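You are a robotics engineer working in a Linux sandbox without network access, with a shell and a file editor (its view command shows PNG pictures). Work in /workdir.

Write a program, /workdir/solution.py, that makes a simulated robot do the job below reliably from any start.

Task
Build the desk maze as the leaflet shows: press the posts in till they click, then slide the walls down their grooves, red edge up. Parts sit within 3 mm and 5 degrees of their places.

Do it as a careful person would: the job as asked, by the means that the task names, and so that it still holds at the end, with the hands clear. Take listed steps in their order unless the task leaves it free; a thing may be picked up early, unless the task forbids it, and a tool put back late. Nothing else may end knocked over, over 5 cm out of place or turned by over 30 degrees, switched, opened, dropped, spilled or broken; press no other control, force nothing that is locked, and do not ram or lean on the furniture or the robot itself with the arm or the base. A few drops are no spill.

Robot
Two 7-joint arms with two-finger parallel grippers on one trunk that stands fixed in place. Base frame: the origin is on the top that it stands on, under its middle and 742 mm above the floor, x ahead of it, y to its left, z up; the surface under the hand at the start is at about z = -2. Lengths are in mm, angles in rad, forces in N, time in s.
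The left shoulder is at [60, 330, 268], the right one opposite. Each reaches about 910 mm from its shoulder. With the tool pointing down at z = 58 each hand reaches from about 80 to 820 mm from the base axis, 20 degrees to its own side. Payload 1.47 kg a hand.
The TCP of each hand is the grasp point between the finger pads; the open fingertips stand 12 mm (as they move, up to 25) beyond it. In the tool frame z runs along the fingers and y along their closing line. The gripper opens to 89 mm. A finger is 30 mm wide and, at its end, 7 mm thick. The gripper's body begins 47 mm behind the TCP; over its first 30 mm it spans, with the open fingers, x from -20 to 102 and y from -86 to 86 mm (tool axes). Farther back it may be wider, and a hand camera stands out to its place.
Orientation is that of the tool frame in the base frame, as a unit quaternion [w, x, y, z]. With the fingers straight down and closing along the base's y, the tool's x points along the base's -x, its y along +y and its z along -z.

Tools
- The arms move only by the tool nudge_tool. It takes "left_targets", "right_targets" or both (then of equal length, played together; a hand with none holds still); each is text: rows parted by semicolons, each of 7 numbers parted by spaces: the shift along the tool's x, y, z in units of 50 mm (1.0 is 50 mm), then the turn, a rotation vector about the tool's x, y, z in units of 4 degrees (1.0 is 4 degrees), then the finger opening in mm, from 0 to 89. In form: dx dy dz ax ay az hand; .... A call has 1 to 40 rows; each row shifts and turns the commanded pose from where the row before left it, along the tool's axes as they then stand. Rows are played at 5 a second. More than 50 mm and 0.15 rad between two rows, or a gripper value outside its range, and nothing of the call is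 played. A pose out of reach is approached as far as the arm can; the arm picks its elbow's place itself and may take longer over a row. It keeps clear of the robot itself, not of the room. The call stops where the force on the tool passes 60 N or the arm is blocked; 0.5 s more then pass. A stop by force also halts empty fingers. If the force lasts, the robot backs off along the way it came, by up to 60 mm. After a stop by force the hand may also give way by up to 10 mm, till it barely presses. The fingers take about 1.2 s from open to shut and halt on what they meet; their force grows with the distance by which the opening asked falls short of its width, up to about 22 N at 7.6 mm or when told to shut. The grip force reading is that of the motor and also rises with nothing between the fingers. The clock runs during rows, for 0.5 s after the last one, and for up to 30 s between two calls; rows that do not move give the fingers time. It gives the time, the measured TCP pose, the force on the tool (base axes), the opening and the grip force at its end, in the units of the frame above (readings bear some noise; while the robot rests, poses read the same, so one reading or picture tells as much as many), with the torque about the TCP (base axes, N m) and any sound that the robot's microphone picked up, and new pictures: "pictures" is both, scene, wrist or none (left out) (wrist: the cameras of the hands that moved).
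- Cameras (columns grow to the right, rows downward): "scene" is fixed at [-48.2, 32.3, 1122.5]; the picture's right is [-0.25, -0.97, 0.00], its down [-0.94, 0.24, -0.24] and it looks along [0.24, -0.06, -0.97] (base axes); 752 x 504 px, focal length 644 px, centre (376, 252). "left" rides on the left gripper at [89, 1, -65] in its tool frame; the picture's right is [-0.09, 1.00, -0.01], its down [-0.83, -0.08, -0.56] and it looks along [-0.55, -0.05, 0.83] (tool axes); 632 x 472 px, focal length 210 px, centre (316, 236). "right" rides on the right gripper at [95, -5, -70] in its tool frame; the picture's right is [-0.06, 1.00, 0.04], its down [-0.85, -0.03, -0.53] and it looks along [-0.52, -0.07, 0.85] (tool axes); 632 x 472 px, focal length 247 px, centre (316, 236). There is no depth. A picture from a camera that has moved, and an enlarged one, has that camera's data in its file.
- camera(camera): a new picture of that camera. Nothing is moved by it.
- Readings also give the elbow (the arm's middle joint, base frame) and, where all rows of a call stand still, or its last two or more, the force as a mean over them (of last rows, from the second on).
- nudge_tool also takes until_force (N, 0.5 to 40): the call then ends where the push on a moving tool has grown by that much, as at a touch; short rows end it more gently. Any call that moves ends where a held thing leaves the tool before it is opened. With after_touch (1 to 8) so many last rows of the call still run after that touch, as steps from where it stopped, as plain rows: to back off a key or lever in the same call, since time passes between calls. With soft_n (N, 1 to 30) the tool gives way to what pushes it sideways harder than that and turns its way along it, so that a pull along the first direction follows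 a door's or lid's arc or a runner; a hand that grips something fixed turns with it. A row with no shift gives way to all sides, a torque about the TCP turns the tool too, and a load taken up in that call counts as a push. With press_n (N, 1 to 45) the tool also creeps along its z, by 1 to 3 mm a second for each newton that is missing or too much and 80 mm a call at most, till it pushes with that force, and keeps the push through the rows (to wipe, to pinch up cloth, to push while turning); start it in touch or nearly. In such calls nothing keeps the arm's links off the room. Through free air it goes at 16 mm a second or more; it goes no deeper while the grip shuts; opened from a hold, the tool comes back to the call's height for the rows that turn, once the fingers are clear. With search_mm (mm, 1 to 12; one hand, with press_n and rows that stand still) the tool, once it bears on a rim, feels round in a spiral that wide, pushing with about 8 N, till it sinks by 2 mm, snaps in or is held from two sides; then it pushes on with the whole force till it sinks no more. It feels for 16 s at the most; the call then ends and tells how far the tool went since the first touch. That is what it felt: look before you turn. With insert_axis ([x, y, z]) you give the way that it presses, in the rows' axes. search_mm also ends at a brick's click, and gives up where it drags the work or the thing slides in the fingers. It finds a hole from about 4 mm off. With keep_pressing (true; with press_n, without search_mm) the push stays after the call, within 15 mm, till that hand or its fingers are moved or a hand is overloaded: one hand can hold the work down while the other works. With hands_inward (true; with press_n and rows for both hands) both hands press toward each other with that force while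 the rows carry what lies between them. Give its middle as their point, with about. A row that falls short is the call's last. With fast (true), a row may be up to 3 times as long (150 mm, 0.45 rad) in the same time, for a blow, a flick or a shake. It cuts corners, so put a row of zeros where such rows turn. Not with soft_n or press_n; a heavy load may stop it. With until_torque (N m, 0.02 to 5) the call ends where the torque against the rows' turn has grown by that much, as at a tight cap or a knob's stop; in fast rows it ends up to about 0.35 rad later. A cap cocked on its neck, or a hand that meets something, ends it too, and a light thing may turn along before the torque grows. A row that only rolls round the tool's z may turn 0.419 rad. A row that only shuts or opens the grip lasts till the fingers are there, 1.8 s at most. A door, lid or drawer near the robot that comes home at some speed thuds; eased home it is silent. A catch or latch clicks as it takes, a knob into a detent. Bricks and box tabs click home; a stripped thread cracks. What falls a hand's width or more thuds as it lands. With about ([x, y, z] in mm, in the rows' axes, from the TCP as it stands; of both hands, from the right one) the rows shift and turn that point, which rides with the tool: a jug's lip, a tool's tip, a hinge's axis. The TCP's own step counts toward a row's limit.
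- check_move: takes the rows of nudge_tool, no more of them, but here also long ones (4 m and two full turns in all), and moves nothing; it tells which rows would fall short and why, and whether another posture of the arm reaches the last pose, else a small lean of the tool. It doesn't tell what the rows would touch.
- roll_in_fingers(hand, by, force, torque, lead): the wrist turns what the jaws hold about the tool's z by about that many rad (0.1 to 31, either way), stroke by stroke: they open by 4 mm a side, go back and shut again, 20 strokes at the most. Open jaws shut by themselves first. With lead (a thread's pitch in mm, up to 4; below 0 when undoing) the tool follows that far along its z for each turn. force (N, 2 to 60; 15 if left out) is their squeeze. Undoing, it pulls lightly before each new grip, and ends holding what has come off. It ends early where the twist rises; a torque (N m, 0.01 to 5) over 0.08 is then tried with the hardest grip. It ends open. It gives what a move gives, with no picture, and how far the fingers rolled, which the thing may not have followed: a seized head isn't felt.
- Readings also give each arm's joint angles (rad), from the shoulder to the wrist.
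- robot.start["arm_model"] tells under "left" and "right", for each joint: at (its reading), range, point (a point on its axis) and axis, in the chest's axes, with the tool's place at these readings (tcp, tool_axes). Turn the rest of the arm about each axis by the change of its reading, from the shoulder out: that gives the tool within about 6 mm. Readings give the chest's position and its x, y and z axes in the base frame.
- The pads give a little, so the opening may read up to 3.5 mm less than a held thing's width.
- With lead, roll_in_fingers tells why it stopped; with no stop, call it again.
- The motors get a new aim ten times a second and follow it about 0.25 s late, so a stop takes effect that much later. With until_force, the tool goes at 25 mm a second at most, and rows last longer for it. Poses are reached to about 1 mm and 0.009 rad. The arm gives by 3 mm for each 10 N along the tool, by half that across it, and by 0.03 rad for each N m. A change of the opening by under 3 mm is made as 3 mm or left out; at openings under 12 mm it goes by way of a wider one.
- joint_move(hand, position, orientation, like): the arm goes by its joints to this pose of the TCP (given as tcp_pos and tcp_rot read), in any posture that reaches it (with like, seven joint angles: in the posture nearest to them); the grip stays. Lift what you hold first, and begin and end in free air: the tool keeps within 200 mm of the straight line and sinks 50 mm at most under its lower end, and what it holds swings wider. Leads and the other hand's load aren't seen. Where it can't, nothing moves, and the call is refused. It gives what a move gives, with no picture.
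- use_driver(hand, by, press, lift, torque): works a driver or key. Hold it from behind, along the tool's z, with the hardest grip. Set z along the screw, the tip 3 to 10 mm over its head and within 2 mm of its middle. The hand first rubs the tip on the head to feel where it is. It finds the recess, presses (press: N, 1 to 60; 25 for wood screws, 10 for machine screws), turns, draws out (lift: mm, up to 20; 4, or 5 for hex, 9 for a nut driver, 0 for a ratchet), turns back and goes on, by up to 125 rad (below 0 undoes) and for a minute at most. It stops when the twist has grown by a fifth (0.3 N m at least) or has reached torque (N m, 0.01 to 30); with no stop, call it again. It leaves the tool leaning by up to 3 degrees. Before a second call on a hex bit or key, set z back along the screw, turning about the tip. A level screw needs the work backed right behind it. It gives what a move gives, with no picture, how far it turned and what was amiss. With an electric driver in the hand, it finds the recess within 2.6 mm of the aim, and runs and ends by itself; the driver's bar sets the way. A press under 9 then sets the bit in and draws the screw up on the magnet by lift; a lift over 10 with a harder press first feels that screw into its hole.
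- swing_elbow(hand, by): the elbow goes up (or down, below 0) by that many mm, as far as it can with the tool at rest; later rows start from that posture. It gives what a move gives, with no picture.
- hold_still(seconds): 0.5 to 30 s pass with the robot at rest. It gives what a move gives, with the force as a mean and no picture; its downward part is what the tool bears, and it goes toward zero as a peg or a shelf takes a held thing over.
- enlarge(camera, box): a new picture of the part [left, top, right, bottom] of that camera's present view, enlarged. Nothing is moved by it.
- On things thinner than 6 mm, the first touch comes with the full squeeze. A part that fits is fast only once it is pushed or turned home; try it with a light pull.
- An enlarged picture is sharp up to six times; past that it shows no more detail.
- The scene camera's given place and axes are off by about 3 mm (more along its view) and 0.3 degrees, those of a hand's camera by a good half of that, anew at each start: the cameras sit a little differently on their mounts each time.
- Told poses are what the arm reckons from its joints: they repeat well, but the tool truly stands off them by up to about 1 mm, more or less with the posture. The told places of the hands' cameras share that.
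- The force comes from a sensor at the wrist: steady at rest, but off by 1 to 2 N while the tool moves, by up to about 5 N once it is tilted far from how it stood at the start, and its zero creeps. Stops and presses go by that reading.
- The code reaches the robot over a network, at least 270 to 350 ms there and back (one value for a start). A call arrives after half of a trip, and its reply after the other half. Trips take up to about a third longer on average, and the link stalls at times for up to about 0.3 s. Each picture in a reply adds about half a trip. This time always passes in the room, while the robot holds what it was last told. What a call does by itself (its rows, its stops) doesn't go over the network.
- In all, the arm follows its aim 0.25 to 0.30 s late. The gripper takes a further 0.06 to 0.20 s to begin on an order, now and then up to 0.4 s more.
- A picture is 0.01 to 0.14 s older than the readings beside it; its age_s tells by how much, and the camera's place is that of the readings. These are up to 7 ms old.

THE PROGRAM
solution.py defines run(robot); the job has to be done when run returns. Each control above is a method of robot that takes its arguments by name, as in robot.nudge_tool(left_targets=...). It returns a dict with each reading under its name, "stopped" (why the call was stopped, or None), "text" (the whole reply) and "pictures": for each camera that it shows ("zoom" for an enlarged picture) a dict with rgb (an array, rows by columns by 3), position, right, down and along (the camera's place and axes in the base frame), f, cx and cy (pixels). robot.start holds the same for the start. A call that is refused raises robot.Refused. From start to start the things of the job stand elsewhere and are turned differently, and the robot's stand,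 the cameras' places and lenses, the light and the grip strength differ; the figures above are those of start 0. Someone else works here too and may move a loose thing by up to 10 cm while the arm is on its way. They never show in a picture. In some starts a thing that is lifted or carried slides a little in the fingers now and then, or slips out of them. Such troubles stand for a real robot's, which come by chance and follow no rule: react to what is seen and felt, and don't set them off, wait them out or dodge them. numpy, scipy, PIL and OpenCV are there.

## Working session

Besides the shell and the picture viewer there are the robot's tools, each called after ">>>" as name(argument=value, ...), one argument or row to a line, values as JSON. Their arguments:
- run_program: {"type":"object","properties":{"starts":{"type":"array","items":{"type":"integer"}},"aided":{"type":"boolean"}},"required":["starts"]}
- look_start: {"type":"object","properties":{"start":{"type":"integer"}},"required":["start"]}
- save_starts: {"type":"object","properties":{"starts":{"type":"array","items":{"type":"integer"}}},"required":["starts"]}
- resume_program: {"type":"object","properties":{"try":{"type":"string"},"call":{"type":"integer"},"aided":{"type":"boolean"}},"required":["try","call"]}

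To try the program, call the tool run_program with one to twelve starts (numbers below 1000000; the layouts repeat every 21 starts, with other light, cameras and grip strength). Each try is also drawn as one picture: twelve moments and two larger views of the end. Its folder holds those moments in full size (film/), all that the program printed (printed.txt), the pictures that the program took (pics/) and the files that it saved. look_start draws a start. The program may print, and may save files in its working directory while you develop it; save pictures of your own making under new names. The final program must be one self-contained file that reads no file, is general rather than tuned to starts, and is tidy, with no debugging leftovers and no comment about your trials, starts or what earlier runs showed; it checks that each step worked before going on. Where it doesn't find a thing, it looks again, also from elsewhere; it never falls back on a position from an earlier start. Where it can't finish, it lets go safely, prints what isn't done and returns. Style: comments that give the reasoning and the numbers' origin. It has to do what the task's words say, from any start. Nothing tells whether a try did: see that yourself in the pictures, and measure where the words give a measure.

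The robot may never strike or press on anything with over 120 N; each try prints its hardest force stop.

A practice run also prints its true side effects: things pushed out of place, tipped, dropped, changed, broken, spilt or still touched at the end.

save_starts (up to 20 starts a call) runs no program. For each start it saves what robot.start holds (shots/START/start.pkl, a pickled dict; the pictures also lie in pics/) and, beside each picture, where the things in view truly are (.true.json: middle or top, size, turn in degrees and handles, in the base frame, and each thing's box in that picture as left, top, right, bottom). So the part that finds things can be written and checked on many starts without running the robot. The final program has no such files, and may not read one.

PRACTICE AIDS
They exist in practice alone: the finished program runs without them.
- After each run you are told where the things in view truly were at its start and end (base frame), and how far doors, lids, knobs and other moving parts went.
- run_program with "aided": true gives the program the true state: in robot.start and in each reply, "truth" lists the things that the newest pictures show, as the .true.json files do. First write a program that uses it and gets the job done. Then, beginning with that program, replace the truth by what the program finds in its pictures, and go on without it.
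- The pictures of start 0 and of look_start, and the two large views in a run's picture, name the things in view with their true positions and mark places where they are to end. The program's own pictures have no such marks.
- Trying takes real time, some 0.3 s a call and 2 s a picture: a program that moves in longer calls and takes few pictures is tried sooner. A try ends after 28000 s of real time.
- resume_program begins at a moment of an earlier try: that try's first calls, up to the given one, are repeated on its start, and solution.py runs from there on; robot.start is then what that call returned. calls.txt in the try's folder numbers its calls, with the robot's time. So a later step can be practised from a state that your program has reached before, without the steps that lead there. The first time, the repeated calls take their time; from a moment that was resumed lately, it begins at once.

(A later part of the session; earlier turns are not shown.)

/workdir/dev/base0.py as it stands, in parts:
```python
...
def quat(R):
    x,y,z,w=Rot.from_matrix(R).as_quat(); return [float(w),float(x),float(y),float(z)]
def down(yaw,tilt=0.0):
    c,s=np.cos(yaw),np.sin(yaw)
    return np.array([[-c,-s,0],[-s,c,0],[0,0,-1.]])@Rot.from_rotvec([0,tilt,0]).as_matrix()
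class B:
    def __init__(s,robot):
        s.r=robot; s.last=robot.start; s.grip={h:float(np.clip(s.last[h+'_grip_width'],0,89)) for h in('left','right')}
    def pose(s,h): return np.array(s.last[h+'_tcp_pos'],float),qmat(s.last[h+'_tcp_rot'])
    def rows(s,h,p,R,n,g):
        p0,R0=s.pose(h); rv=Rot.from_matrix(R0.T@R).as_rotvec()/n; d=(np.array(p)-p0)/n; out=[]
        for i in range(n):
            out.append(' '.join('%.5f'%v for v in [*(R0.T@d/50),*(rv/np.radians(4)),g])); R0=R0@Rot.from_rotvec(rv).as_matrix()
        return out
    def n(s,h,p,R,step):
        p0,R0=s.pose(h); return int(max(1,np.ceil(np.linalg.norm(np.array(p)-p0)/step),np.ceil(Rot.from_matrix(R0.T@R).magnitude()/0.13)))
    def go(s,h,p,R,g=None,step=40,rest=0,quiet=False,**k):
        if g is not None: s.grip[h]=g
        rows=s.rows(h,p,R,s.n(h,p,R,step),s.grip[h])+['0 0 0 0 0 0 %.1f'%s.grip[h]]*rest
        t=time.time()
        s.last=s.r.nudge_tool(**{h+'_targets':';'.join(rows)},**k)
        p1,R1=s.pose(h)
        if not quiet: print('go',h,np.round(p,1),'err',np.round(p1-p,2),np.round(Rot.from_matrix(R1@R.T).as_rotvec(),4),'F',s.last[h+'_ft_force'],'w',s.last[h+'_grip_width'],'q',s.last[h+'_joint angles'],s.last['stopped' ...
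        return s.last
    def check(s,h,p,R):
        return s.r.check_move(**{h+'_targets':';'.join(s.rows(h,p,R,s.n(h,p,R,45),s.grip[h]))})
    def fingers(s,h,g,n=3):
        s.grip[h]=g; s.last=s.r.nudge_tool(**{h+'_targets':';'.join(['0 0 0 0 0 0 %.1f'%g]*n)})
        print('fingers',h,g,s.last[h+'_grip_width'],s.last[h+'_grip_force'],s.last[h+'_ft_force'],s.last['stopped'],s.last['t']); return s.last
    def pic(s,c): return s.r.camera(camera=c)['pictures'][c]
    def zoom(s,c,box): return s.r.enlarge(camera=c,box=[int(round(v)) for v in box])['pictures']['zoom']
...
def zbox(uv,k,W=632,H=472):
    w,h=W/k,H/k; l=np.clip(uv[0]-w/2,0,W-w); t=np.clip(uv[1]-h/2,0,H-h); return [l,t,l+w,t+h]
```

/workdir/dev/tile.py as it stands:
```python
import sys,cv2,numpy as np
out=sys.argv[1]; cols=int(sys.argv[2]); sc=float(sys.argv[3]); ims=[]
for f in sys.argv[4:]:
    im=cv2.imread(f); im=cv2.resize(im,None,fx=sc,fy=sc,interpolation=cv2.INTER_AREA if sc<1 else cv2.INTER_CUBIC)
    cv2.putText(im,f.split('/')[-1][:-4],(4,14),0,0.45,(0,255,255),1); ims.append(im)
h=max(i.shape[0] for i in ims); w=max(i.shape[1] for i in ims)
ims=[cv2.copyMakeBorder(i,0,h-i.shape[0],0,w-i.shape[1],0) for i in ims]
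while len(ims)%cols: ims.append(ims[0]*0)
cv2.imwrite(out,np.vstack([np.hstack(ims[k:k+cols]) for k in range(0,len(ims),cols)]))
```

```bash
cd /workdir; d=$(ls -d runs/* | tail -1); cat $d/printed.txt | grep -v "^left\|^right\|^chest"| cut -c1-200
```

```text
go right [380 -60 120] err [-0.6  0.3 -0.2] [-0.002  0.    -0.002] F [0.0, 0.2, -0.3] w 88.8 q [2.272, -0.302, -1.548, 2.372, -0.421, 0.822, -2.121] None t 2.6
zero [0.  0.2 0.2] [2. 0. 0.] [2.265, -0.305, -1.545, 2.374, -0.422, 0.82, -2.122] 3.8
zero [0.  0.2 0.2] [2. 0. 0.] [2.265, -0.305, -1.545, 2.374, -0.422, 0.82, -2.122] 4.9
zero [0.  0.2 0.2] [2. 0. 0.] [2.265, -0.305, -1.545, 2.374, -0.422, 0.82, -2.122] 6.0
zero [0.  0.2 0.2] [2. 0. 0.] [2.265, -0.305, -1.545, 2.374, -0.422, 0.82, -2.122] 7.1
hold [0.  0.2 0.2] [2. 0. 0.] [2.265, -0.305, -1.545, 2.374, -0.422, 0.82, -2.122] 10.9
y+.2 [0.  0.2 0.2] [2. 0. 0.] [2.265, -0.305, -1.545, 2.374, -0.422, 0.82, -2.122] 12.0
y+.2 [0.  0.2 0.2] [2. 0. 0.] [2.265, -0.305, -1.545, 2.374, -0.422, 0.82, -2.122] 13.1
y+.2 [0.  0.2 0.2] [2. 0. 0.] [2.265, -0.305, -1.545, 2.374, -0.422, 0.82, -2.122] 14.2
y+.2 [0.  0.1 0.2] [2. 0. 0.] [2.265, -0.305, -1.545, 2.374, -0.422, 0.82, -2.122] 15.3
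y+.2 [-0.7  0.8  0.2] [2. 0. 0.] [2.271, -0.305, -1.546, 2.372, -0.421, 0.82, -2.121] 16.4
y+.2 [ 0.7  1.3 -0.2] [ 2.  0. -2.] [2.279, -0.304, -1.557, 2.368, -0.421, 0.82, -2.122] 17.7
y+.2 [ 0.4  1.5 -0.3] [2. 0. 0.] [2.279, -0.304, -1.557, 2.368, -0.421, 0.82, -2.122] 18.8
y+.2 [ 0.4  1.5 -0.2] [2. 0. 0.] [2.279, -0.304, -1.557, 2.368, -0.421, 0.82, -2.122] 19.9
y+.2 [ 0.4  1.5 -0.2] [2. 0. 0.] [2.279, -0.304, -1.557, 2.368, -0.421, 0.82, -2.122] 21.1
y+.2 [-0.4  2.4  0. ] [2. 0. 0.] [2.285, -0.304, -1.559, 2.368, -0.419, 0.82, -2.121] 22.1
y-.5 [0.3 1.6 0. ] [2. 0. 0.] [2.279, -0.304, -1.557, 2.368, -0.421, 0.82, -2.122] 23.3
y-.5 [0.3 1.6 0. ] [2. 0. 0.] [2.281, -0.304, -1.557, 2.368, -0.421, 0.82, -2.122] 24.4
y-.5 [-0.4  0.2 -0.1] [2. 0. 0.] [2.267, -0.305, -1.546, 2.374, -0.422, 0.82, -2.122] 25.5
y-.5 [-0.1  0.1 -0.1] [2. 0. 0.] [2.267, -0.305, -1.546, 2.374, -0.422, 0.82, -2.122] 26.6
z+20 [ -0.1  -0.4 -19.7] [2. 0. 0.] [2.398, -0.307, -1.693, 2.389, -0.445, 0.764, -2.11] 27.7
z-20 [ 0.   0.  -0.3] [ 2. -2.  0.] [2.265, -0.298, -1.546, 2.375, -0.414, 0.815, -2.129] 28.8
z+20 [ -0.2  -0.5 -20.1] [2. 0. 0.] [2.398, -0.3, -1.693, 2.391, -0.438, 0.761, -2.115] 29.9
z-20 [ 0.1 -0.3 -0.2] [ 2. -2.  0.] [2.26, -0.276, -1.543, 2.377, -0.386, 0.808, -2.15] 31.1
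z+20 [ -0.3   0.  -19.8] [2. 0. 0.] [2.409, -0.279, -1.703, 2.393, -0.408, 0.752, -2.136] 32.2
z-20 [ 0.   0.2 -0.4] [ 2. -2.  0.] [2.26, -0.267, -1.545, 2.377, -0.374, 0.803, -2.159] 33.4
z+20 [  0.1  -0.6 -20.2] [ 2.  0. -2.] [2.417, -0.253, -1.714, 2.396, -0.372, 0.744, -2.164] 34.5
z-20 [-0.6 -0.5  0.1] [ 2. -2.  0.] [2.241, -0.237, -1.527, 2.382, -0.333, 0.796, -2.189] 35.6
slow z+20 [  0.1   0.4 -20.2] [2. 0. 0.] [2.429, -0.251, -1.724, 2.395, -0.37, 0.742, -2.164] 38.5
slow z-20 [ 0.2  0.2 -0.1] [2. 0. 0.] [2.251, -0.218, -1.539, 2.381, -0.309, 0.791, -2.208] 41.5
slow z+20 [ -0.2   0.4 -20. ] [2. 0. 0.] [2.429, -0.236, -1.726, 2.396, -0.349, 0.737, -2.18] 44.5
slow z-20 [ 0.  -0.1 -0.2] [2. 0. 0.] [2.253, -0.222, -1.541, 2.381, -0.312, 0.791, -2.206] 47.4
slow z+20 [  0.    0.1 -19.8] [2. 0. 0.] [2.429, -0.237, -1.726, 2.396, -0.351, 0.738, -2.18] 50.3
slow z-20 [-0.1  0.  -0.3] [2. 0. 0.] [2.246, -0.206, -1.534, 2.382, -0.291, 0.787, -2.22] 53.2
z+2 [ 0.   0.  -1.6] [2. 0. 0.] [2.262, -0.204, -1.55, 2.382, -0.291, 0.782, -2.222] 54.3
z+2 [ 0.   0.  -3.7] [2. 0. 0.] [2.281, -0.202, -1.573, 2.386, -0.29, 0.777, -2.222] 55.4
z+2 [-0.1  0.1 -5.6] [2. 0. 0.] [2.302, -0.202, -1.593, 2.388, -0.291, 0.77, -2.222] 56.5
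z+2 [-0.2  0.  -7.6] [2. 0. 0.] [2.323, -0.202, -1.614, 2.389, -0.295, 0.764, -2.22] 57.6
z+2 [-0.1  0.1 -9.8] [2. 0. 0.] [2.342, -0.204, -1.635, 2.391, -0.298, 0.757, -2.217] 58.8
z+2 [ -0.1   0.  -11.9] [2. 0. 0.] [2.363, -0.208, -1.656, 2.393, -0.304, 0.752, -2.213] 59.9
z+2 [  0.1   0.  -14.3] [2. 0. 0.] [2.386, -0.213, -1.681, 2.395, -0.312, 0.747, -2.208] 61.0
z+2 [  0.1   0.  -16. ] [ 2.  0. -2.] [2.403, -0.216, -1.7, 2.395, -0.319, 0.742, -2.201] 62.1
z+2 [ -0.2   0.  -18.2] [ 2.  0. -2.] [2.423, -0.222, -1.719, 2.396, -0.328, 0.738, -2.196] 63.3
z+2 [  0.    0.  -19.6] [2. 0. 0.] [2.433, -0.225, -1.73, 2.396, -0.335, 0.735, -2.192] 64.4
z-20 [-0.3 -0.1 -0.3] [ 2. -2.  0.] [2.231, -0.176, -1.522, 2.386, -0.251, 0.777, -2.251] 65.6
uf z+20 [  0.   -0.2 -19.8] [0. 0. 0.] [2.468, -0.185, -1.768, 2.4, -0.276, 0.724, -2.236] 67.3
z-20 [0.1 0.1 0.3] [ 2. -2.  0.] [2.215, -0.147, -1.508, 2.386, -0.209, 0.773, -2.283] 68.5
uf z+20 [ -0.3   0.1 -20. ] [2. 0. 0.] [2.487, -0.169, -1.785, 2.402, -0.251, 0.717, -2.253] 70.2
z-20 [0.1 0.  0.2] [ 2. -2.  0.] [2.18, -0.098, -1.475, 2.389, -0.141, 0.764, -2.335] 71.3
jm [-0.5  0.2 79.9] [ 2.  0. -2.] [0.726, -0.138, -0.024, 2.278, -0.003, 1.002, -2.436] 74.0
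t: 74.0
z+80 [ 0.3 -0.4  0.2] [ 0.  0. -2.] [0.721, -0.007, -0.021, 2.388, 0.002, 0.761, -2.442] 75.3
jm [ 0.2  0.5 80.3] [  -3.    0. 2999.] [-0.024, -0.18, 0.698, 2.272, 0.134, 1.011, 0.737] 80.0
jm [ 0.   0.1 80.1] [3.000e+00 3.000e+00 3.002e+03] [-0.565, -0.38, 1.175, 2.257, 0.4, 1.075, 0.522] 81.7
zero [ 0.   0.2 80.3] [   0.    0. 3002.] [-0.564, -0.38, 1.171, 2.257, 0.398, 1.073, 0.524] 83.2
zero [ 0.   0.2 80.3] [   0.    0. 3002.] [-0.564, -0.38, 1.171, 2.257, 0.398, 1.073, 0.524] 84.7
zero [ 0.   0.2 80.3] [   0.    0. 3002.] [-0.564, -0.38, 1.171, 2.257, 0.398, 1.073, 0.524] 86.2
z+50 [ 0.4  0.1 30.7] [0.000e+00 3.000e+00 3.002e+03] [-0.668, -0.276, 1.333, 2.339, 0.342, 0.901, 0.578] 87.4
z-50 [-0.6  0.  79.8] [-3.000e+00  0.000e+00  3.002e+03] [-0.541, -0.372, 1.155, 2.264, 0.387, 1.065, 0.532] 88.5
z+50 [-0.2 -0.5 30.5] [3.000e+00 3.000e+00 3.002e+03] [-0.674, -0.283, 1.335, 2.337, 0.353, 0.906, 0.569] 89.6
z-50 [-0.5  0.3 80. ] [-3.000e+00  0.000e+00  3.002e+03] [-0.548, -0.375, 1.161, 2.262, 0.393, 1.066, 0.529] 90.7
z+50 [ 0.1  0.2 30.5] [3.000e+00 3.000e+00 3.002e+03] [-0.674, -0.279, 1.339, 2.337, 0.347, 0.904, 0.574] 91.8
z-50 [-0.3  0.6 80.5] [-6.000e+00 -3.000e+00  3.002e+03] [-0.546, -0.374, 1.159, 2.26, 0.391, 1.066, 0.531] 92.9
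```

```bash
cd /workdir; cat > dev/kin0.py <<'E'
def rotm(axis,a):
    x,y,z=axis; K=np.array([[0,-z,y],[z,0,-x],[-y,x,0]]); return np.eye(3)+np.sin(a)*K+(1-np.cos(a))*K@K
class Kin:
    def __init__(s,start,h):
        m=start['arm_model'][h]; o=np.array(start['chest position']); C=np.array(start['chest axes']).T
        s.at=np.array(m['at']); s.lo,s.hi=np.array(m['range']).T
        s.pt=np.array(m['point'])@C.T+o; s.ax=np.array(m['axis'])@C.T; s.ax/=np.linalg.norm(s.ax,axis=1)[:,None]
        s.tcp=C@m['tcp']+o; s.R=Rot.from_matrix(C@np.array(m['tool_axes']).T).as_matrix()
    def fk(s,q):
        R=np.eye(3); t=np.zeros(3); P=[];A=[]
        for i in range(7):
            P.append(R@s.pt[i]+t); A.append(R@s.ax[i])
            M=rotm(s.ax[i],q[i]-s.at[i]); t=t+R@(s.pt[i]-M@s.pt[i]); R=R@M
        return R@s.tcp+t,R@s.R,np.array(P),np.array(A)
    def ik(s,p,R,q):
        q=np.array(q,float); fr=[0,1,3,4,5,6]
        for it in range(60):
            p1,R1,P,A=s.fk(q); e=np.r_[(p-p1)/300,cv2.Rodrigues(R@R1.T)[0].ravel()]
            if np.abs(e).max()<1e-4:
                q[[0,4,6]]=(q[[0,4,6]]+np.pi)%(2*np.pi)-np.pi
                return q
            J=np.vstack([np.cross(A,p1-P).T/300,A.T])[:,fr]
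            d=np.linalg.solve(J.T@J+1e-4*np.eye(6),J.T@e); q[fr]+=d*min(1,0.5/np.abs(d).max())
        return None
    def sols(s,p,R,j3=0,n=30):
        rng=np.random.default_rng(0); out=[]
        for i in range(n):
            q=rng.uniform(s.lo,s.hi); q[2]=j3; q[1]=0; q[3]=2; q[0]=s.ax[0][2]*np.arctan2(p[1]-s.pt[0][1],p[0]-s.pt[0][0])
            q=s.ik(np.array(p,float),R,q)
            if q is not None and (q>s.lo).all() and (q<s.hi).all() and all(np.abs(q-o).max()>.01 for o in out): out.append(q)
        return sorted(out,key=lambda q:abs(q[4]))
def jm(b,h,p,R,j3=0):
    k=Kin(b.r.start,h); q=k.sols(p,R,j3,10)[0]
    b.last=b.r.joint_move(hand=h,position=[float(v) for v in p],orientation=quat(R),like=[float(v) for v in q])
    b.cmd[h]=(np.array(p,float),R)
    print('jm',h,np.round(q,2),b.last[h+'_joint angles'],b.last['stopped'],b.last['t'])
E
python3 - <<'E'
s=open('/workdir/dev/base0.py').read()
s=s.replace("s.r=robot; s.last=robot.start;","s.r=robot; s.last=robot.start; s.cmd={h:s.pose(h) for h in ('left','right')};")
s=s.replace("p0,R0=s.pose(h); rv","p0,R0=s.cmd[h]; rv").replace("p0,R0=s.pose(h); return","p0,R0=s.cmd[h]; return")
s=s.replace("        p1,R1=s.pose(h)\n","        p1,R1=s.pose(h); s.cmd[h]=(p1,R1) if s.last['stopped'] or 'press_n' in k else (np.array(p,float),R)\n        extra(s.last)\n")
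s=s.replace("class B:","""def extra(r):
    for l in r['text'].split('\\n'):
        if not l.startswith(('left_','right_','t:','chest','left joints allow','right joints allow')): print('   >>',l)
class B:""")
open('/workdir/dev/base0.py','w').write(s)
E
cat dev/base0.py dev/kin0.py > /tmp/k.py; cat >> /tmp/k.py <<'E'
np.set_printoptions(precision=2,suppress=True,linewidth=150)
st=pickle.load(open('/workdir/shots/9/start.pkl','rb'))
for h in('left','right'):
    k=Kin(st,h); print(h); 
    for v in k.fk(np.zeros(7)): print(v)
    print(k.sols([380,0,100],down(0.5)))
    sg=1 if h=='left' else -1
    for tilt in(-0.785,-1.57):
      for yaw in(-sg*1.57,-sg*.8):
        print(tilt,yaw,k.sols([330,0,200],down(yaw,tilt)),k.sols([330,0,200],down(yaw+np.pi,-tilt)))
k=Kin(st,'right'); print(k.fk([-0.564, -0.38, 1.171, 2.257, 0.398, 1.073, 0.524])[0])
k=Kin(st,'left'); print(k.fk([-1.316, 0.604, 1.538, 2.409, -0.824, 0.895, -2.878])[0])
E
python3 /tmp/k.py; python3 - <<'E'
import pickle,numpy as np
for i in range(0,40):
    d=pickle.load(open(f'/workdir/shots/{i}/start.pkl','rb'))
    from scipy.spatial.transform import Rotation as Rot
    o=[]
    for h in('left','right'):
        q=d[h+'_tcp_rot'];R=Rot.from_quat([q[1],q[2],q[3],q[0]]).as_matrix();p=d['pictures'][h]
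        o+=[np.round(d[h+'_tcp_pos']).astype(int),np.round(R.T@(p['position']-d[h+'_tcp_pos'])).astype(int),np.round(R.T@p['along'],2),round(p['f'])]
    if i<24: print(i,*o,d['arm_model']['left']['point'][0])
E
```

```text
left
[ -40.73  329.99 1150.32]
[[-1.  0. -0.]
 [-0. -1. -0.]
 [-0. -0.  1.]]
[[  60.    329.9   268.  ]
 [  60.    329.9   268.  ]
 [  60.07  329.91  561.02]
 [ 112.56  329.96  561.03]
 [  35.15  329.87  903.53]
 [  35.15  329.87  903.53]
 [ -40.8   329.95 1000.52]]
[[ 0.  0. -1.]
 [-0.  1.  0.]
 [-0.  0. -1.]
 [-0.  1.  0.]
 [-0. -0. -1.]
 [-0.  1. -0.]
 [ 0.  0. -1.]]
[array([ 0.8 ,  0.15,  0.  ,  2.25, -0.  ,  0.73, -1.84])]
-0.785 -1.57 [array([ 0.71, -0.33,  0.  ,  2.65,  1.2 ,  0.61,  1.33]), array([ 0.36,  0.08,  0.  ,  2.35, -1.96, -0.79, -2.12])] [array([ 0.71, -0.33,  0.  ,  2.65,  1.2 ,  0.61, -1.81]), array([ 0.36,  0.08,  0.  ,  2.35, -1.96, -0.79,  1.02])]
-0.785 -0.8 [array([ 1.23, -0.28,  0.  ,  2.72,  1.44, -0.3 ,  2.02]), array([ 0.65, -0.31,  0.  ,  2.65, -1.81, -0.11, -1.44])] [array([ 1.23, -0.28,  0.  ,  2.72,  1.44, -0.3 , -1.12]), array([ 0.65, -0.31,  0.  ,  2.65, -1.8 , -0.11,  1.69])]
-1.57 -1.57 [array([0.33, 0.02, 0.  , 2.74, 1.88, 1.45, 0.36])] [array([ 0.3 ,  0.65,  0.  ,  2.55, -1.27, -1.58, -0.05]), array([ 0.33,  0.02,  0.  ,  2.74,  1.88,  1.45, -2.78])]
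-1.57 -0.8 [array([ 0.97, -0.24,  0.  ,  3.  , -2.96,  1.2 , -0.07])] []
right
[ -41.04 -330.13 1150.33]
[[-1. -0.  0.]
 [ 0. -1.  0.]
 [ 0.  0.  1.]]
[[  60.   -330.1   268.  ]
 [  60.   -330.1   268.  ]
 [  60.02 -330.15  561.04]
 [ 112.46 -330.18  561.05]
 [  34.94 -330.15  903.54]
 [  34.94 -330.15  903.54]
 [ -41.07 -330.14 1000.53]]
[[ 0.  0.  1.]
 [ 0.  1.  0.]
 [-0.  0.  1.]
 [ 0.  1. -0.]
 [-0.  0.  1.]
 [ 0.  1. -0.]
 [ 0.  0.  1.]]
[array([ 0.8 ,  0.15,  0.  ,  2.25, -0.  ,  0.73, -2.84])]
-0.785 1.57 [array([ 0.71, -0.33,  0.  ,  2.65,  1.2 ,  0.61,  1.33]), array([ 0.36,  0.08,  0.  ,  2.35, -1.96, -0.79, -2.12])] [array([ 0.71, -0.33,  0.  ,  2.65,  1.2 ,  0.61, -1.81]), array([ 0.36,  0.08,  0.  ,  2.35, -1.96, -0.79,  1.02])]
-0.785 0.8 [array([ 1.23, -0.28,  0.  ,  2.72,  1.44, -0.3 ,  2.02]), array([ 0.65, -0.31,  0.  ,  2.65, -1.8 , -0.11, -1.45])] [array([ 1.23, -0.28,  0.  ,  2.72,  1.44, -0.3 , -1.12]), array([ 0.65, -0.31,  0.  ,  2.65, -1.8 , -0.11,  1.69])]
-1.57 1.57 [array([0.33, 0.02, 0.  , 2.74, 1.88, 1.45, 0.36])] [array([ 0.3 ,  0.65,  0.  ,  2.54, -1.27, -1.59, -0.05]), array([ 0.33,  0.02,  0.  ,  2.74,  1.88,  1.45, -2.78])]
-1.57 0.8 [array([ 0.97, -0.24,  0.  ,  3.  , -2.96,  1.19, -0.07])] []
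[380.63 -60.6  200.5 ]
[457.59 249.26  89.18]
0 [427 298 259] [ 89   1 -66] [-0.55 -0.04  0.83] 210 [384 -82 345] [ 95  -5 -70] [-0.52 -0.06  0.85] 247 [60.0, 330.0, 0.0]
1 [486 455 261] [ 88   1 -69] [-0.47 -0.06  0.88] 239 [462 -33 290] [ 84  -6 -67] [-0.58  0.01  0.82] 247 [60.0, 330.0, 0.0]
2 [364 527 343] [ 84   1 -66] [-0.54 -0.03  0.84] 213 [ 550 -330  216] [ 89   3 -69] [-0.56  0.04  0.83] 217 [60.0, 330.0, 0.0]
3 [420 365 324] [ 89  -1 -67] [-0.45 -0.04  0.89] 233 [390  31 301] [ 85  -4 -68] [-0.48 -0.01  0.87] 228 [60.0, 330.0, 0.0]
4 [376 271 344] [ 87  -6 -65] [-0.51  0.03  0.86] 242 [462 -13 303] [ 91   1 -68] [-0.46 -0.    0.89] 210 [60.0, 330.0, 0.0]
5 [466 472 310] [ 86   1 -69] [-0.58 -0.02  0.81] 243 [463  18 252] [ 92  -4 -65] [-0.47  0.07  0.88] 209 [60.0, 330.0, 0.0]
6 [422 482 253] [ 87   0 -71] [-0.53 -0.03  0.85] 263 [542 -20 273] [ 86  -3 -69] [-0.48 -0.    0.88] 211 [60.0, 330.0, 0.0]
7 [358 443 345] [ 89  -3 -69] [-0.55  0.03  0.84] 256 [463  16 308] [ 85   0 -69] [-0.5  -0.03  0.86] 209 [60.0, 330.0, 0.0]
8 [408 481 264] [ 90  -5 -72] [-0.59  0.03  0.81] 231 [455  83 286] [ 87  -5 -66] [-0.55  0.02  0.84] 235 [60.0, 330.0, 0.0]
9 [351 302 330] [ 83  -2 -66] [-0.52 -0.03  0.85] 263 [ 550 -330  216] [ 86   3 -68] [-0.45  0.05  0.89] 230 [60.0, 330.0, 0.0]
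10 [404 485 342] [ 90  -3 -70] [-0.57 -0.03  0.82] 211 [390  32 286] [ 89   3 -66] [-0.48  0.03  0.88] 233 [60.0, 330.0, 0.0]
11 [431 474 237] [ 92   3 -69] [-0.56  0.06  0.83] 253 [460  45 247] [ 88   4 -69] [-0.47  0.02  0.88] 216 [60.0, 330.0, 0.0]
12 [403 498 260] [ 92  -2 -69] [-0.48 -0.05  0.87] 234 [ 434 -330  259] [ 91  -4 -68] [-0.58  0.03  0.82] 244 [60.0, 330.0, 0.0]
13 [382  83 290] [ 91   2 -67] [-0.55 -0.02  0.83] 216 [ 439 -255  245] [ 89  -4 -69] [-0.51 -0.03  0.86] 245 [60.0, 330.0, 0.0]
14 [368 476 266] [ 92  -1 -70] [-0.45 -0.05  0.89] 234 [462  43 268] [ 88  -6 -69] [-0.57  0.05  0.82] 256 [60.0, 330.0, 0.0]
15 [389 510 323] [ 90  -1 -72] [-0.45  0.01  0.89] 264 [463  12 296] [ 93   0 -69] [-0.46 -0.03  0.89] 251 [60.0, 330.0, 0.0]
16 [402 507 345] [ 91   2 -67] [-0.57 -0.05  0.82] 239 [460  51 263] [ 89  -4 -69] [-0.53  0.05  0.84] 231 [60.0, 330.0, 0.0]
17 [374 272 326] [ 85  -1 -67] [-0.47  0.04  0.88] 220 [383 -83 305] [ 95   5 -70] [-0.5  -0.05  0.86] 233 [60.0, 330.0, 0.0]
18 [389 509 283] [ 91   3 -70] [-0.44  0.03  0.9 ] 217 [388  50 304] [ 92   4 -66] [-0.54 -0.02  0.84] 228 [60.0, 330.0, 0.0]
19 [366 526 332] [ 90   5 -70] [-0.47 -0.03  0.88] 210 [459  62 276] [ 95  -5 -69] [-0.56  0.05  0.82] 214 [60.0, 330.0, 0.0]
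20 [354 540 332] [ 88  -2 -71] [-0.55  0.06  0.83] 240 [455  85 260] [ 86   1 -68] [-0.46  0.04  0.89] 241 [60.0, 330.0, 0.0]
21 [461 385 274] [ 92   2 -71] [-0.49 -0.05  0.87] 260 [ 451 -104  267] [ 84   0 -66] [-0.51 -0.02  0.86] 226 [60.0, 330.0, 0.0]
22 [443 357 258] [ 84   2 -66] [-0.56  0.04  0.83] 254 [463  19 321] [ 89   2 -68] [-0.49 -0.04  0.87] 247 [60.0, 330.0, 0.0]
23 [345 497 334] [ 85   5 -68] [-0.56  0.05  0.83] 242 [ 550 -331  217] [ 92   4 -66] [-0.57  0.03  0.82] 233 [60.0, 330.0, 0.0]
```

```bash
cd /workdir; cat > dev/util.py <<'E'
import json,numpy as np,cv2
np.set_printoptions(precision=2,suppress=True,linewidth=150)
def load(f):
    f=f[:-4] if f.endswith('.png') else f
    p=json.load(open(f+'.json')); p={k:(np.array(v) if isinstance(v,list) else v) for k,v in p.items()}
    p['rgb']=cv2.imread(f+'.png')[:,:,::-1].copy(); return p
def ray(p,uv):
    uv=np.asarray(uv,float); return (uv[...,:1]-p['cx'])/p['f']*p['right']+(uv[...,1:]-p['cy'])/p['f']*p['down']+p['along']
def onz(p,uv,z):
    d=ray(p,uv); return p['position']+d*((z-p['position'][2])/d[...,2:])
def proj(p,X):
    d=np.asarray(X,float)-p['position']; z=d@p['along']
    return np.stack([p['cx']+p['f']*(d@p['right'])/z,p['cy']+p['f']*(d@p['down'])/z],-1)
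def tri(obs):
    A=np.zeros((3,3));b=np.zeros(3)
    for p,uv in obs:
        d=ray(p,uv);d/=np.linalg.norm(d);M=np.eye(3)-np.outer(d,d);A+=M;b+=M@p['position']
    return np.linalg.solve(A,b)
E
python3 - <<'E'
import sys; sys.path.insert(0,'/workdir/dev')
from util import *
p=load('/workdir/runs/005_start9/pics/027_zoom')
c=onz(p,[[73,271],[411,117],[448,253],[126,392]],6.3); print(c,c.mean(0),np.linalg.norm(c[1]-c[0]),np.linalg.norm(c[1]-c[2]),np.degrees(np.arctan2(*(c[1]-c[0])[1::-1])))
p=load('/workdir/runs/005_start9/pics/035_zoom')
c=onz(p,[[44,263],[549,229],[546,290],[57,324]],32); print(c,c.mean(0),np.linalg.norm(c[1]-c[0]),np.linalg.norm(c[1]-c[2]),np.degrees(np.arctan2(*(c[1]-c[0])[1::-1])))
p=load('/workdir/runs/004_start9/pics/003_zoom')
c=onz(p,[[371,83],[494,132],[193,146],[316,197],[442,249],[572,302],[258,318],[387,374]],4); print(c,np.linalg.norm(c[2]-c[5])/3)
E
```

```text
[[481.27 237.13   6.3 ]
 [444.33 246.89   6.3 ]
 [447.56 259.22   6.3 ]
 [484.51 249.54   6.3 ]] [464.42 248.2    6.3 ] 38.20475695114727 12.747152778566452 165.2015753550451
[[ 405.21 -167.73   32.  ]
 [ 489.55 -183.95   32.  ]
 [ 487.28 -196.1    32.  ]
 [ 402.77 -179.75   32.  ]] [ 446.2  -181.88   32.  ] 85.87830297946917 12.366821088907235 -10.882510109686626
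[[ 457.8    76.4     4.  ]
 [ 468.74  -25.29    4.  ]
 [ 345.14  167.84    4.  ]
 [ 355.92   65.83    4.  ]
 [ 366.84  -35.89    4.  ]
 [ 378.26 -137.89    4.  ]
 [ 254.14   55.01    4.  ]
 [ 264.54  -46.91    4.  ]] 102.50670922017717
```

```bash
cd /workdir; cat > dev/e3.py <<'E'
def ray(p,uv):
    uv=np.asarray(uv,float); return (uv[...,:1]-p['cx'])/p['f']*p['right']+(uv[...,1:]-p['cy'])/p['f']*p['down']+p['along']
def tri(obs):
    A=np.zeros((3,3));b=np.zeros(3)
    for p,uv in obs:
        d=ray(p,uv);d/=np.linalg.norm(d);M=np.eye(3)-np.outer(d,d);A+=M;b+=M@p['position']
    return np.linalg.solve(A,b)
def tr(r,near):
    for t in r.get('truth',[]):
        if np.hypot(t['centre'][0]-near[0],t['centre'][1]-near[1])<60: print('   TRUE',t)
def run(robot):
    b=B(robot); D=np.radians
    # outline of the right gripper
    jm(b,'right',[350,-100,150],down(np.pi))
    jm(b,'left',[350,170,150],down(-np.pi/2+np.pi,1.57+0.5))
    b.pic('left'); b.zoom('left',[158,40,474,276])
    jm(b,'right',[350,-100,150],down(np.pi/2))
    b.zoom('left',[158,40,474,276]); b.fingers('right',36); b.zoom('left',[158,40,474,276]); b.pic('left')
    a=D(165); u=np.array([np.cos(a),np.sin(a),0]); c=np.array([462,249,-6.])+16*u
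    jm(b,'left',c+[0,0,170],down(a))
    S=np.array([356,66,4.]); obs=[]
    for y in(np.pi/2,-np.pi/2):
        jm(b,'right',S+[0,0,110],down(y)); b.go('right',S+[0,0,75],down(y))
        p=b.pic('right'); z=b.zoom('right',zbox(proj(p,S),6))
        g=z['rgb'].min(2); m=(g>0.5*(np.median(g)+np.percentile(g,99.8))).astype(np.uint8)
        cs,_=cv2.findContours(m,0,1); cc=max(cs,key=cv2.contourArea); M=cv2.moments(cc); obs.append((z,[M['m10']/M['m00']+.5,M['m01']/M['m00']+.5]))
    S=tri(obs); print('socket',S)
    b.go('left',c+[0,0,60],down(a),g=36)
    b.go('left',c+[0,0,20],down(a),step=3,until_force=3)
    p,_=b.pose('left'); zt=p[2]; print('touch z',zt)
    jm(b,'left',c+[0,0,90],down(a))
    b.go('left',[c[0],c[1],zt+10],down(a)); b.go('left',[c[0],c[1],zt+2.0],down(a),step=4)
    b.fingers('left',0); tr(b.last,c)
    b.go('left',c+[0,0,170],down(a))
    p=b.pic('left'); b.zoom('left',zbox(proj(p,b.cmd['left'][0]+[0,0,-19]),3))
    H=np.array([330,0,150.]); RA=down(np.pi/2,D(45)); RB=down(np.pi/2,-D(45)); print(RA,RB)
    # H = top of the post
    jm(b,'right',H-RB[:,2]*70,RB)
    jm(b,'left',H-RA@[16+19,0,20],RA)
    r=b.go('right',H-RB[:,2]*40,RB,pictures='both'); tr(r,H)
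    print(b.check('right',H-RB[:,2]*9,RB)['text'])
    b.go('right',H-RB[:,2]*9,RB,step=6)
    p=b.pic('scene'); b.zoom('scene',zbox(proj(p,H),4,752,504))
    b.fingers('right',0); b.fingers('left',36)
    b.go('left',b.cmd['left'][0]-RA[:,2]*60,RA)
    p=b.pic('right'); b.zoom('right',zbox(proj(p,H+RB[:,2]*22),6))
    jm(b,'left',[350,330,250],down(-np.pi/2))
    jm(b,'right',S+[0,0,130],down(np.pi/2))
    r=b.go('right',S+[0,0,62],down(np.pi/2),pictures='wrist'); tr(r,S); b.zoom('right',zbox(proj(r['pictures']['right'],S+[0,0,25]),5))
    r=b.go('right',S+[0,0,35],down(np.pi/2),step=2,until_force=6,pictures='wrist'); tr(r,S); b.zoom('right',zbox(proj(r['pictures']['right'],S+[0,0,20]),5))
    r=b.go('right',*b.cmd['right'],rest=10,press_n=30,search_mm=4,pictures='wrist'); tr(r,S); b.zoom('right',zbox(proj(r['pictures']['right'],S+[0,0,20]),5))
    print(r.keys())
    b.fingers('right',36); r=b.go('right',S+[0,0,90],down(np.pi/2),pictures='wrist'); tr(r,S)
    b.fingers('right',0)
    r=b.go('right',S+[0,0,40],down(np.pi/2),step=3,until_force=40,pictures='wrist'); tr(r,S)
    r=b.go('right',S+[0,0,90],down(np.pi/2),pictures='wrist'); tr(r,S);b.zoom('right',zbox(proj(r['pictures']['right'],S+[0,0,20]),5))
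E
cat dev/base0.py dev/kin0.py dev/e3.py > solution.py
```

```text
(no output)
```

>>> run_program(
  starts=[9],
  aided=true,
)

```text
start 9: the program crashed; ended at 5 s after 1 calls; force stops 0; side effects: none; picture: runs/007_start9/film.png
truly, at the start (base frame, mm): short wall middle [264.0, 288.0, 13.0], turned -64.0 degrees; short wall middle [448.0, -185.0, 13.0], turned -11.0 degrees; short wall middle [168.0, 298.0, 13.0], turned -9.0 degrees; short wall middle [421.0, -295.0, 13.0], turned 3.0 degrees; short wall middle [529.0, 329.0, 13.0], turned -72.0 degrees; short wall middle [152.0, -272.0, 13.0], turned 97.0 degrees; short wall middle [350.0, 492.0, 13.0], turned -153.0 degrees; short wall middle [124.0, -51.0, 13.0], turned 97.0 degrees; short wall middle [402.0, 273.0, 13.0], turned 101.0 degrees; short wall middle [421.0, -250.0, 13.0], turned 6.0 degrees; short wall middle [466.0, 347.0, 13.0], turned -82.0 degrees; short wall middle [534.0, -129.0, 13.0], turned -84.0 degrees; grooved post middle [458.0, 250.0, 0.0], turned 149.0 degrees; grooved post middle [200.0, 451.0, 0.0], turned 131.0 degrees; grooved post middle [157.0, 390.0, 0.0], turned 178.0 degrees; grooved post middle [146.0, 194.0, 0.0], turned 15.0 degrees
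truly, at the end (base frame, mm): short wall middle [264.0, 288.0, 13.0], turned -64.0 degrees; short wall middle [448.0, -185.0, 13.0], turned -11.0 degrees; short wall middle [168.0, 298.0, 13.0], turned -9.0 degrees; short wall middle [421.0, -295.0, 13.0], turned 3.0 degrees; short wall middle [529.0, 329.0, 13.0], turned -72.0 degrees; short wall middle [152.0, -272.0, 13.0], turned 97.0 degrees; short wall middle [350.0, 492.0, 13.0], turned -153.0 degrees; short wall middle [124.0, -51.0, 13.0], turned 97.0 degrees; short wall middle [402.0, 273.0, 13.0], turned 101.0 degrees; short wall middle [421.0, -250.0, 13.0], turned 6.0 degrees; short wall middle [466.0, 347.0, 13.0], turned -82.0 degrees; short wall middle [534.0, -129.0, 13.0], turned -84.0 degrees; grooved post middle [458.0, 250.0, 0.0], turned 149.0 degrees; grooved post middle [200.0, 451.0, 0.0], turned 131.0 degrees; grooved post middle [157.0, 390.0, 0.0], turned 178.0 degrees; grooved post middle [146.0, 194.0, 0.0], turned 15.0 degrees
jm right [ 0.67 -0.22  0.    2.52 -0.    0.85  0.67] [0.703, -0.223, -0.031, 2.517, -0.009, 0.848, 0.677] None 4.7
Traceback (most recent call last):
  File "solution.py", line 94, in run
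    jm(b,'left',[350,170,150],down(-np.pi/2+np.pi,1.57+0.5))
    ~~^^^^^^^^^^^^^^^^^^^^^^^^^^^^^^^^^^^^^^^^^^^^^^^^^^^^^^
  File "solution.py", line 76, in jm
    k=Kin(b.r.start,h); q=k.sols(p,R,j3,10)[0]
                          ~~~~~~~~~~~~~~~~~^^^
IndexError: list index out of range
```

```bash
cd /workdir; d=$(ls -d runs/* | tail -1); cat $d/printed.txt | cut -c1-260 | head -40; python3 dev/tile.py view/a.png 3 1 $(ls $d/pics/*zoom*.png)
```

```text
jm right [ 0.67 -0.22  0.    2.52 -0.    0.85  0.67] [0.703, -0.223, -0.031, 2.517, -0.009, 0.848, 0.677] None 4.7
Traceback (most recent call last):
  File "solution.py", line 94, in run
    jm(b,'left',[350,170,150],down(-np.pi/2+np.pi,1.57+0.5))
    ~~^^^^^^^^^^^^^^^^^^^^^^^^^^^^^^^^^^^^^^^^^^^^^^^^^^^^^^
  File "solution.py", line 76, in jm
    k=Kin(b.r.start,h); q=k.sols(p,R,j3,10)[0]
                          ~~~~~~~~~~~~~~~~~^^^
IndexError: list index out of rangels: cannot access 'runs/007_start9/pics/*zoom*.png': No such file or directory
Traceback (most recent call last):
  File "/workdir/dev/tile.py", line 6, in <module>
    h=max(i.shape[0] for i in ims); w=max(i.shape[1] for i in ims)
ValueError: max() iterable argument is empty
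```

View /workdir/view/a.png

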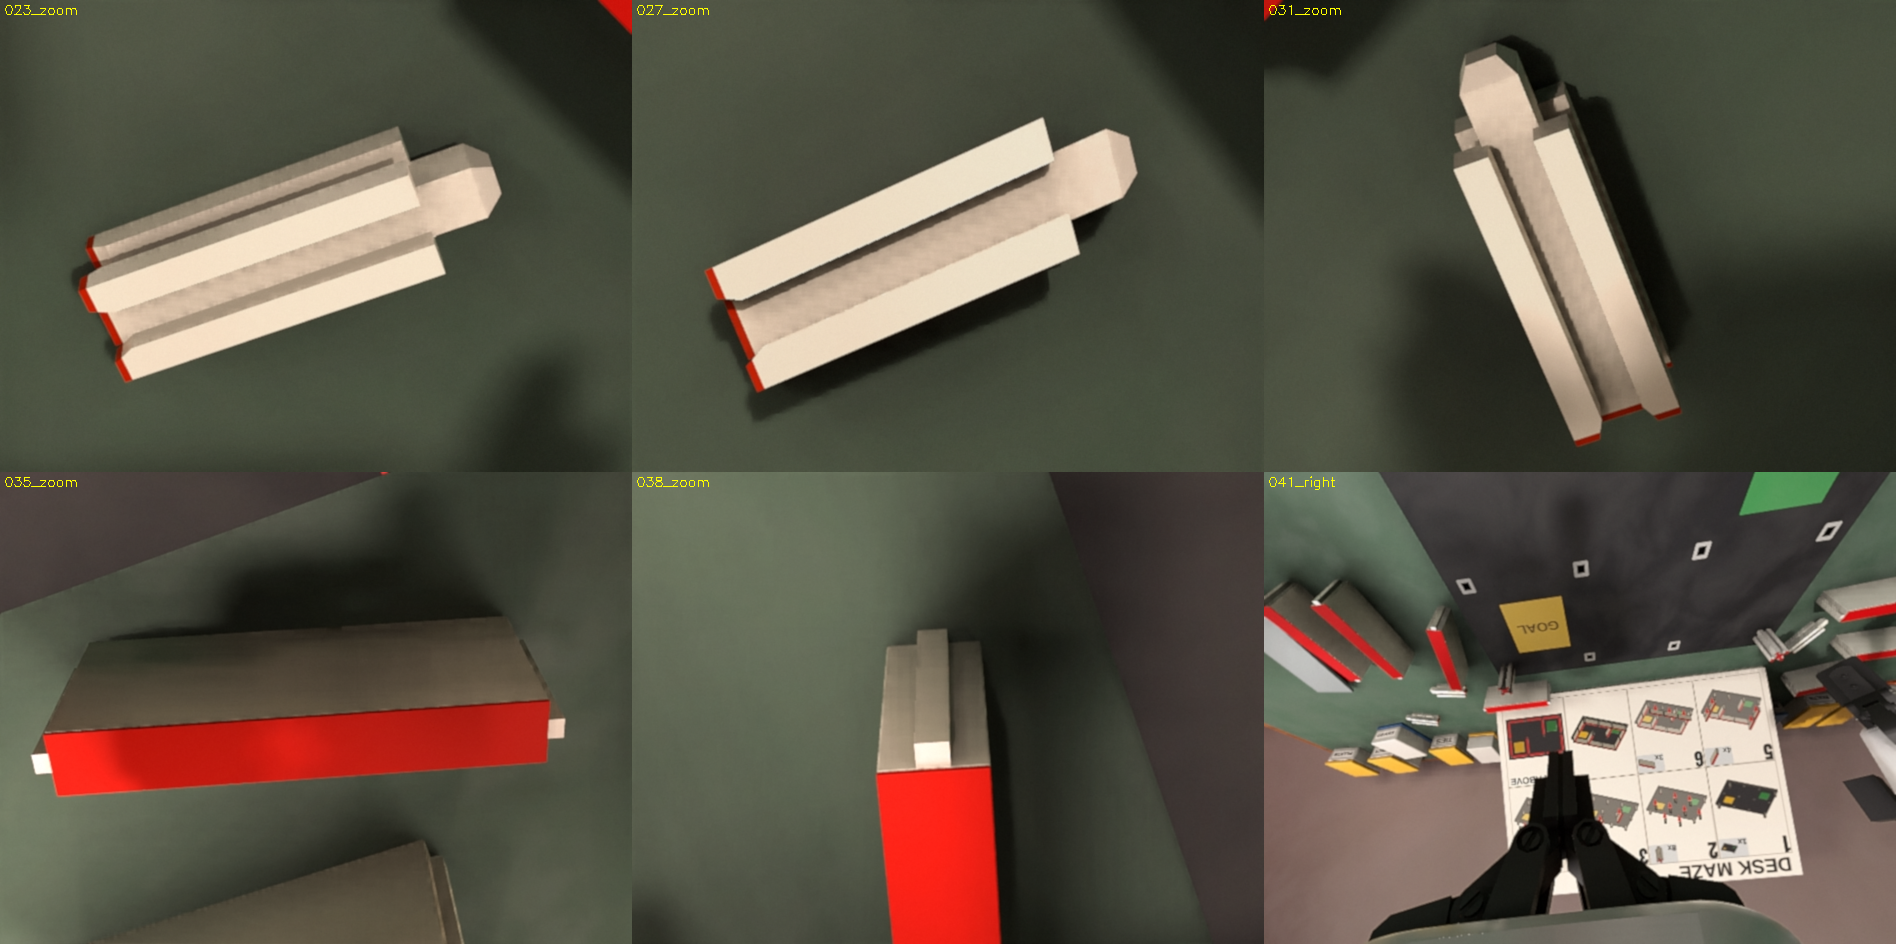

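```bash
cd /workdir; sed -i 's/\[350,170,150\],down(-np.pi\/2+np.pi,1.57+0.5)/[350,170,290],down(-np.pi\/2,-1.0)/; s/\[158,40,474,276\]/[158,100,474,336]/g' dev/e3.py; cat dev/base0.py dev/kin0.py dev/e3.py > solution.py
```

```text
(no output)
```

>>> run_program(
  starts=[9],
  aided=true,
)

```text
start 9: the program ran to its end; ended at 95 s after 53 calls; force stops 0; side effects: none; picture: runs/008_start9/film.png
truly, at the start (base frame, mm): short wall middle [264.0, 288.0, 13.0], turned -64.0 degrees; short wall middle [448.0, -185.0, 13.0], turned -11.0 degrees; short wall middle [168.0, 298.0, 13.0], turned -9.0 degrees; short wall middle [421.0, -295.0, 13.0], turned 3.0 degrees; short wall middle [529.0, 329.0, 13.0], turned -72.0 degrees; short wall middle [152.0, -272.0, 13.0], turned 97.0 degrees; short wall middle [350.0, 492.0, 13.0], turned -153.0 degrees; short wall middle [124.0, -51.0, 13.0], turned 97.0 degrees; short wall middle [402.0, 273.0, 13.0], turned 101.0 degrees; short wall middle [421.0, -250.0, 13.0], turned 6.0 degrees; short wall middle [466.0, 347.0, 13.0], turned -82.0 degrees; short wall middle [534.0, -129.0, 13.0], turned -84.0 degrees; grooved post middle [458.0, 250.0, 0.0], turned 149.0 degrees; grooved post middle [200.0, 451.0, 0.0], turned 131.0 degrees; grooved post middle [157.0, 390.0, 0.0], turned 178.0 degrees; grooved post middle [146.0, 194.0, 0.0], turned 15.0 degrees
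truly, at the end (base frame, mm): short wall middle [264.0, 288.0, 13.0], turned -64.0 degrees; short wall middle [168.0, 298.0, 13.0], turned -9.0 degrees; short wall middle [421.0, -295.0, 13.0], turned 3.0 degrees; short wall middle [529.0, 329.0, 13.0], turned -72.0 degrees; short wall middle [350.0, 492.0, 13.0], turned -153.0 degrees; short wall middle [124.0, -51.0, 13.0], turned 97.0 degrees; short wall middle [402.0, 273.0, 13.0], turned 101.0 degrees; short wall middle [421.0, -250.0, 13.0], turned 6.0 degrees; short wall middle [466.0, 347.0, 13.0], turned -82.0 degrees; short wall middle [534.0, -129.0, 13.0], turned -84.0 degrees; grooved post middle [354.0, 63.0, 26.0], turned 91.0 degrees; grooved post middle [200.0, 451.0, 0.0], turned 131.0 degrees; grooved post middle [157.0, 390.0, 0.0], turned 178.0 degrees; grooved post middle [146.0, 194.0, 0.0], turned 15.0 degrees; grooved post middle [597.0, -301.0, 0.0], turned -141.0 degrees; desk maze board middle [360.0, 12.0, 21.0], turned -84.0 degrees
.4, -6.6]
   >> heard: snap
   >> stopped in row 11 (right hand): it sank and bears again, or is held from two sides; the commanded pose is now the measured one
go right [354.5  64.1  64.1] err [-0.5  0.1 -6.7] [ 0.     -0.0028  0.0141] F [-1.0, -0.3, 1.4] w 12.8 q [0.927, 0.332, 0.002, 2.152, 0.0, 0.66, 2.484] stopped in row 11 (right hand): it sank and bears again, or is held from two sides; the commanded pose is now the measured one t 82.6
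   TRUE {'name': 'grooved post', 'centre': [354.0, 63.0, 26.0], 'size': [13.0, 13.0, 47.0], 'yaw': 91.0, 'tilt': 0, 'foot_top_z': [2.0, 49.0]}
dict_keys(['stopped', 'text', 't', 'left_tcp_pos', 'left_tcp_rot', 'left_ft_force', 'left_mean force', 'left_torque', 'left_grip_width', 'left_grip_force', 'left_joint angles', 'left_elbow', 'right_tcp_pos', 'right_tcp_rot', 'right_ft_force', 'right_mean force', 'right_torque', 'right_grip_width', 'right_grip_force', 'right_joint angles', 'right_elbow', "right joints allow a turn about the tool's z of", 'the right tool went since the first touch', 'chest position', 'chest axes', 'heard', 'stopped in row 11 (right hand)', 'truth', 'pictures'])
fingers right 36 36.0 0.0 [0.0, 0.2, 0.0] None 85.3
go right [354.3  64.1  98.9] err [-0.1  -0.38  0.19] [ 0.0014 -0.0014  0.    ] F [-0.1, 0.0, -0.1] w 36.0 q [0.929, 0.244, 0.0, 2.133, 0.002, 0.763, 2.499] None t 86.6
   TRUE {'name': 'grooved post', 'centre': [354.0, 63.0, 26.0], 'size': [13.0, 13.0, 47.0], 'yaw': 91.0, 'tilt': 0, 'foot_top_z': [2.0, 49.0]}
fingers right 0 0.0 22.0 [0.0, 0.1, -0.1] None 88.8
   >> stopped in row 16 (right hand): the force on the tool changed by as much as was asked; the commanded pose now lies on the row's line, as far along as the tool got
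go right [354.3  64.1  48.9] err [ 0.2   0.52 25.09] [ 0.0014 -0.0014  0.    ] F [-1.0, -1.1, 3.1] w 0.0 q [0.929, 0.297, 0.0, 2.145, 0.002, 0.698, 2.499] stopped in row 16 (right hand): the force on the tool changed by as much as was asked; the commanded pose now lies on the row's line, as far along as the tool got t 92.9
   TRUE {'name': 'grooved post', 'centre': [354.0, 63.0, 26.0], 'size': [13.0, 13.0, 47.0], 'yaw': 91.0, 'tilt': 0, 'foot_top_z': [2.0, 49.0]}
go right [354.3  64.1  98.9] err [-0.6  -0.98 -0.51] [ 0.0014 -0.0014  0.    ] F [0.0, 0.0, -0.1] w 0.0 q [0.929, 0.246, 0.002, 2.135, 0.0, 0.759, 2.499] None t 94.2
   TRUE {'name': 'grooved post', 'centre': [354.0, 63.0, 26.0], 'size': [13.0, 13.0, 47.0], 'yaw': 91.0, 'tilt': 0, 'foot_top_z': [2.0, 49.0]}
```

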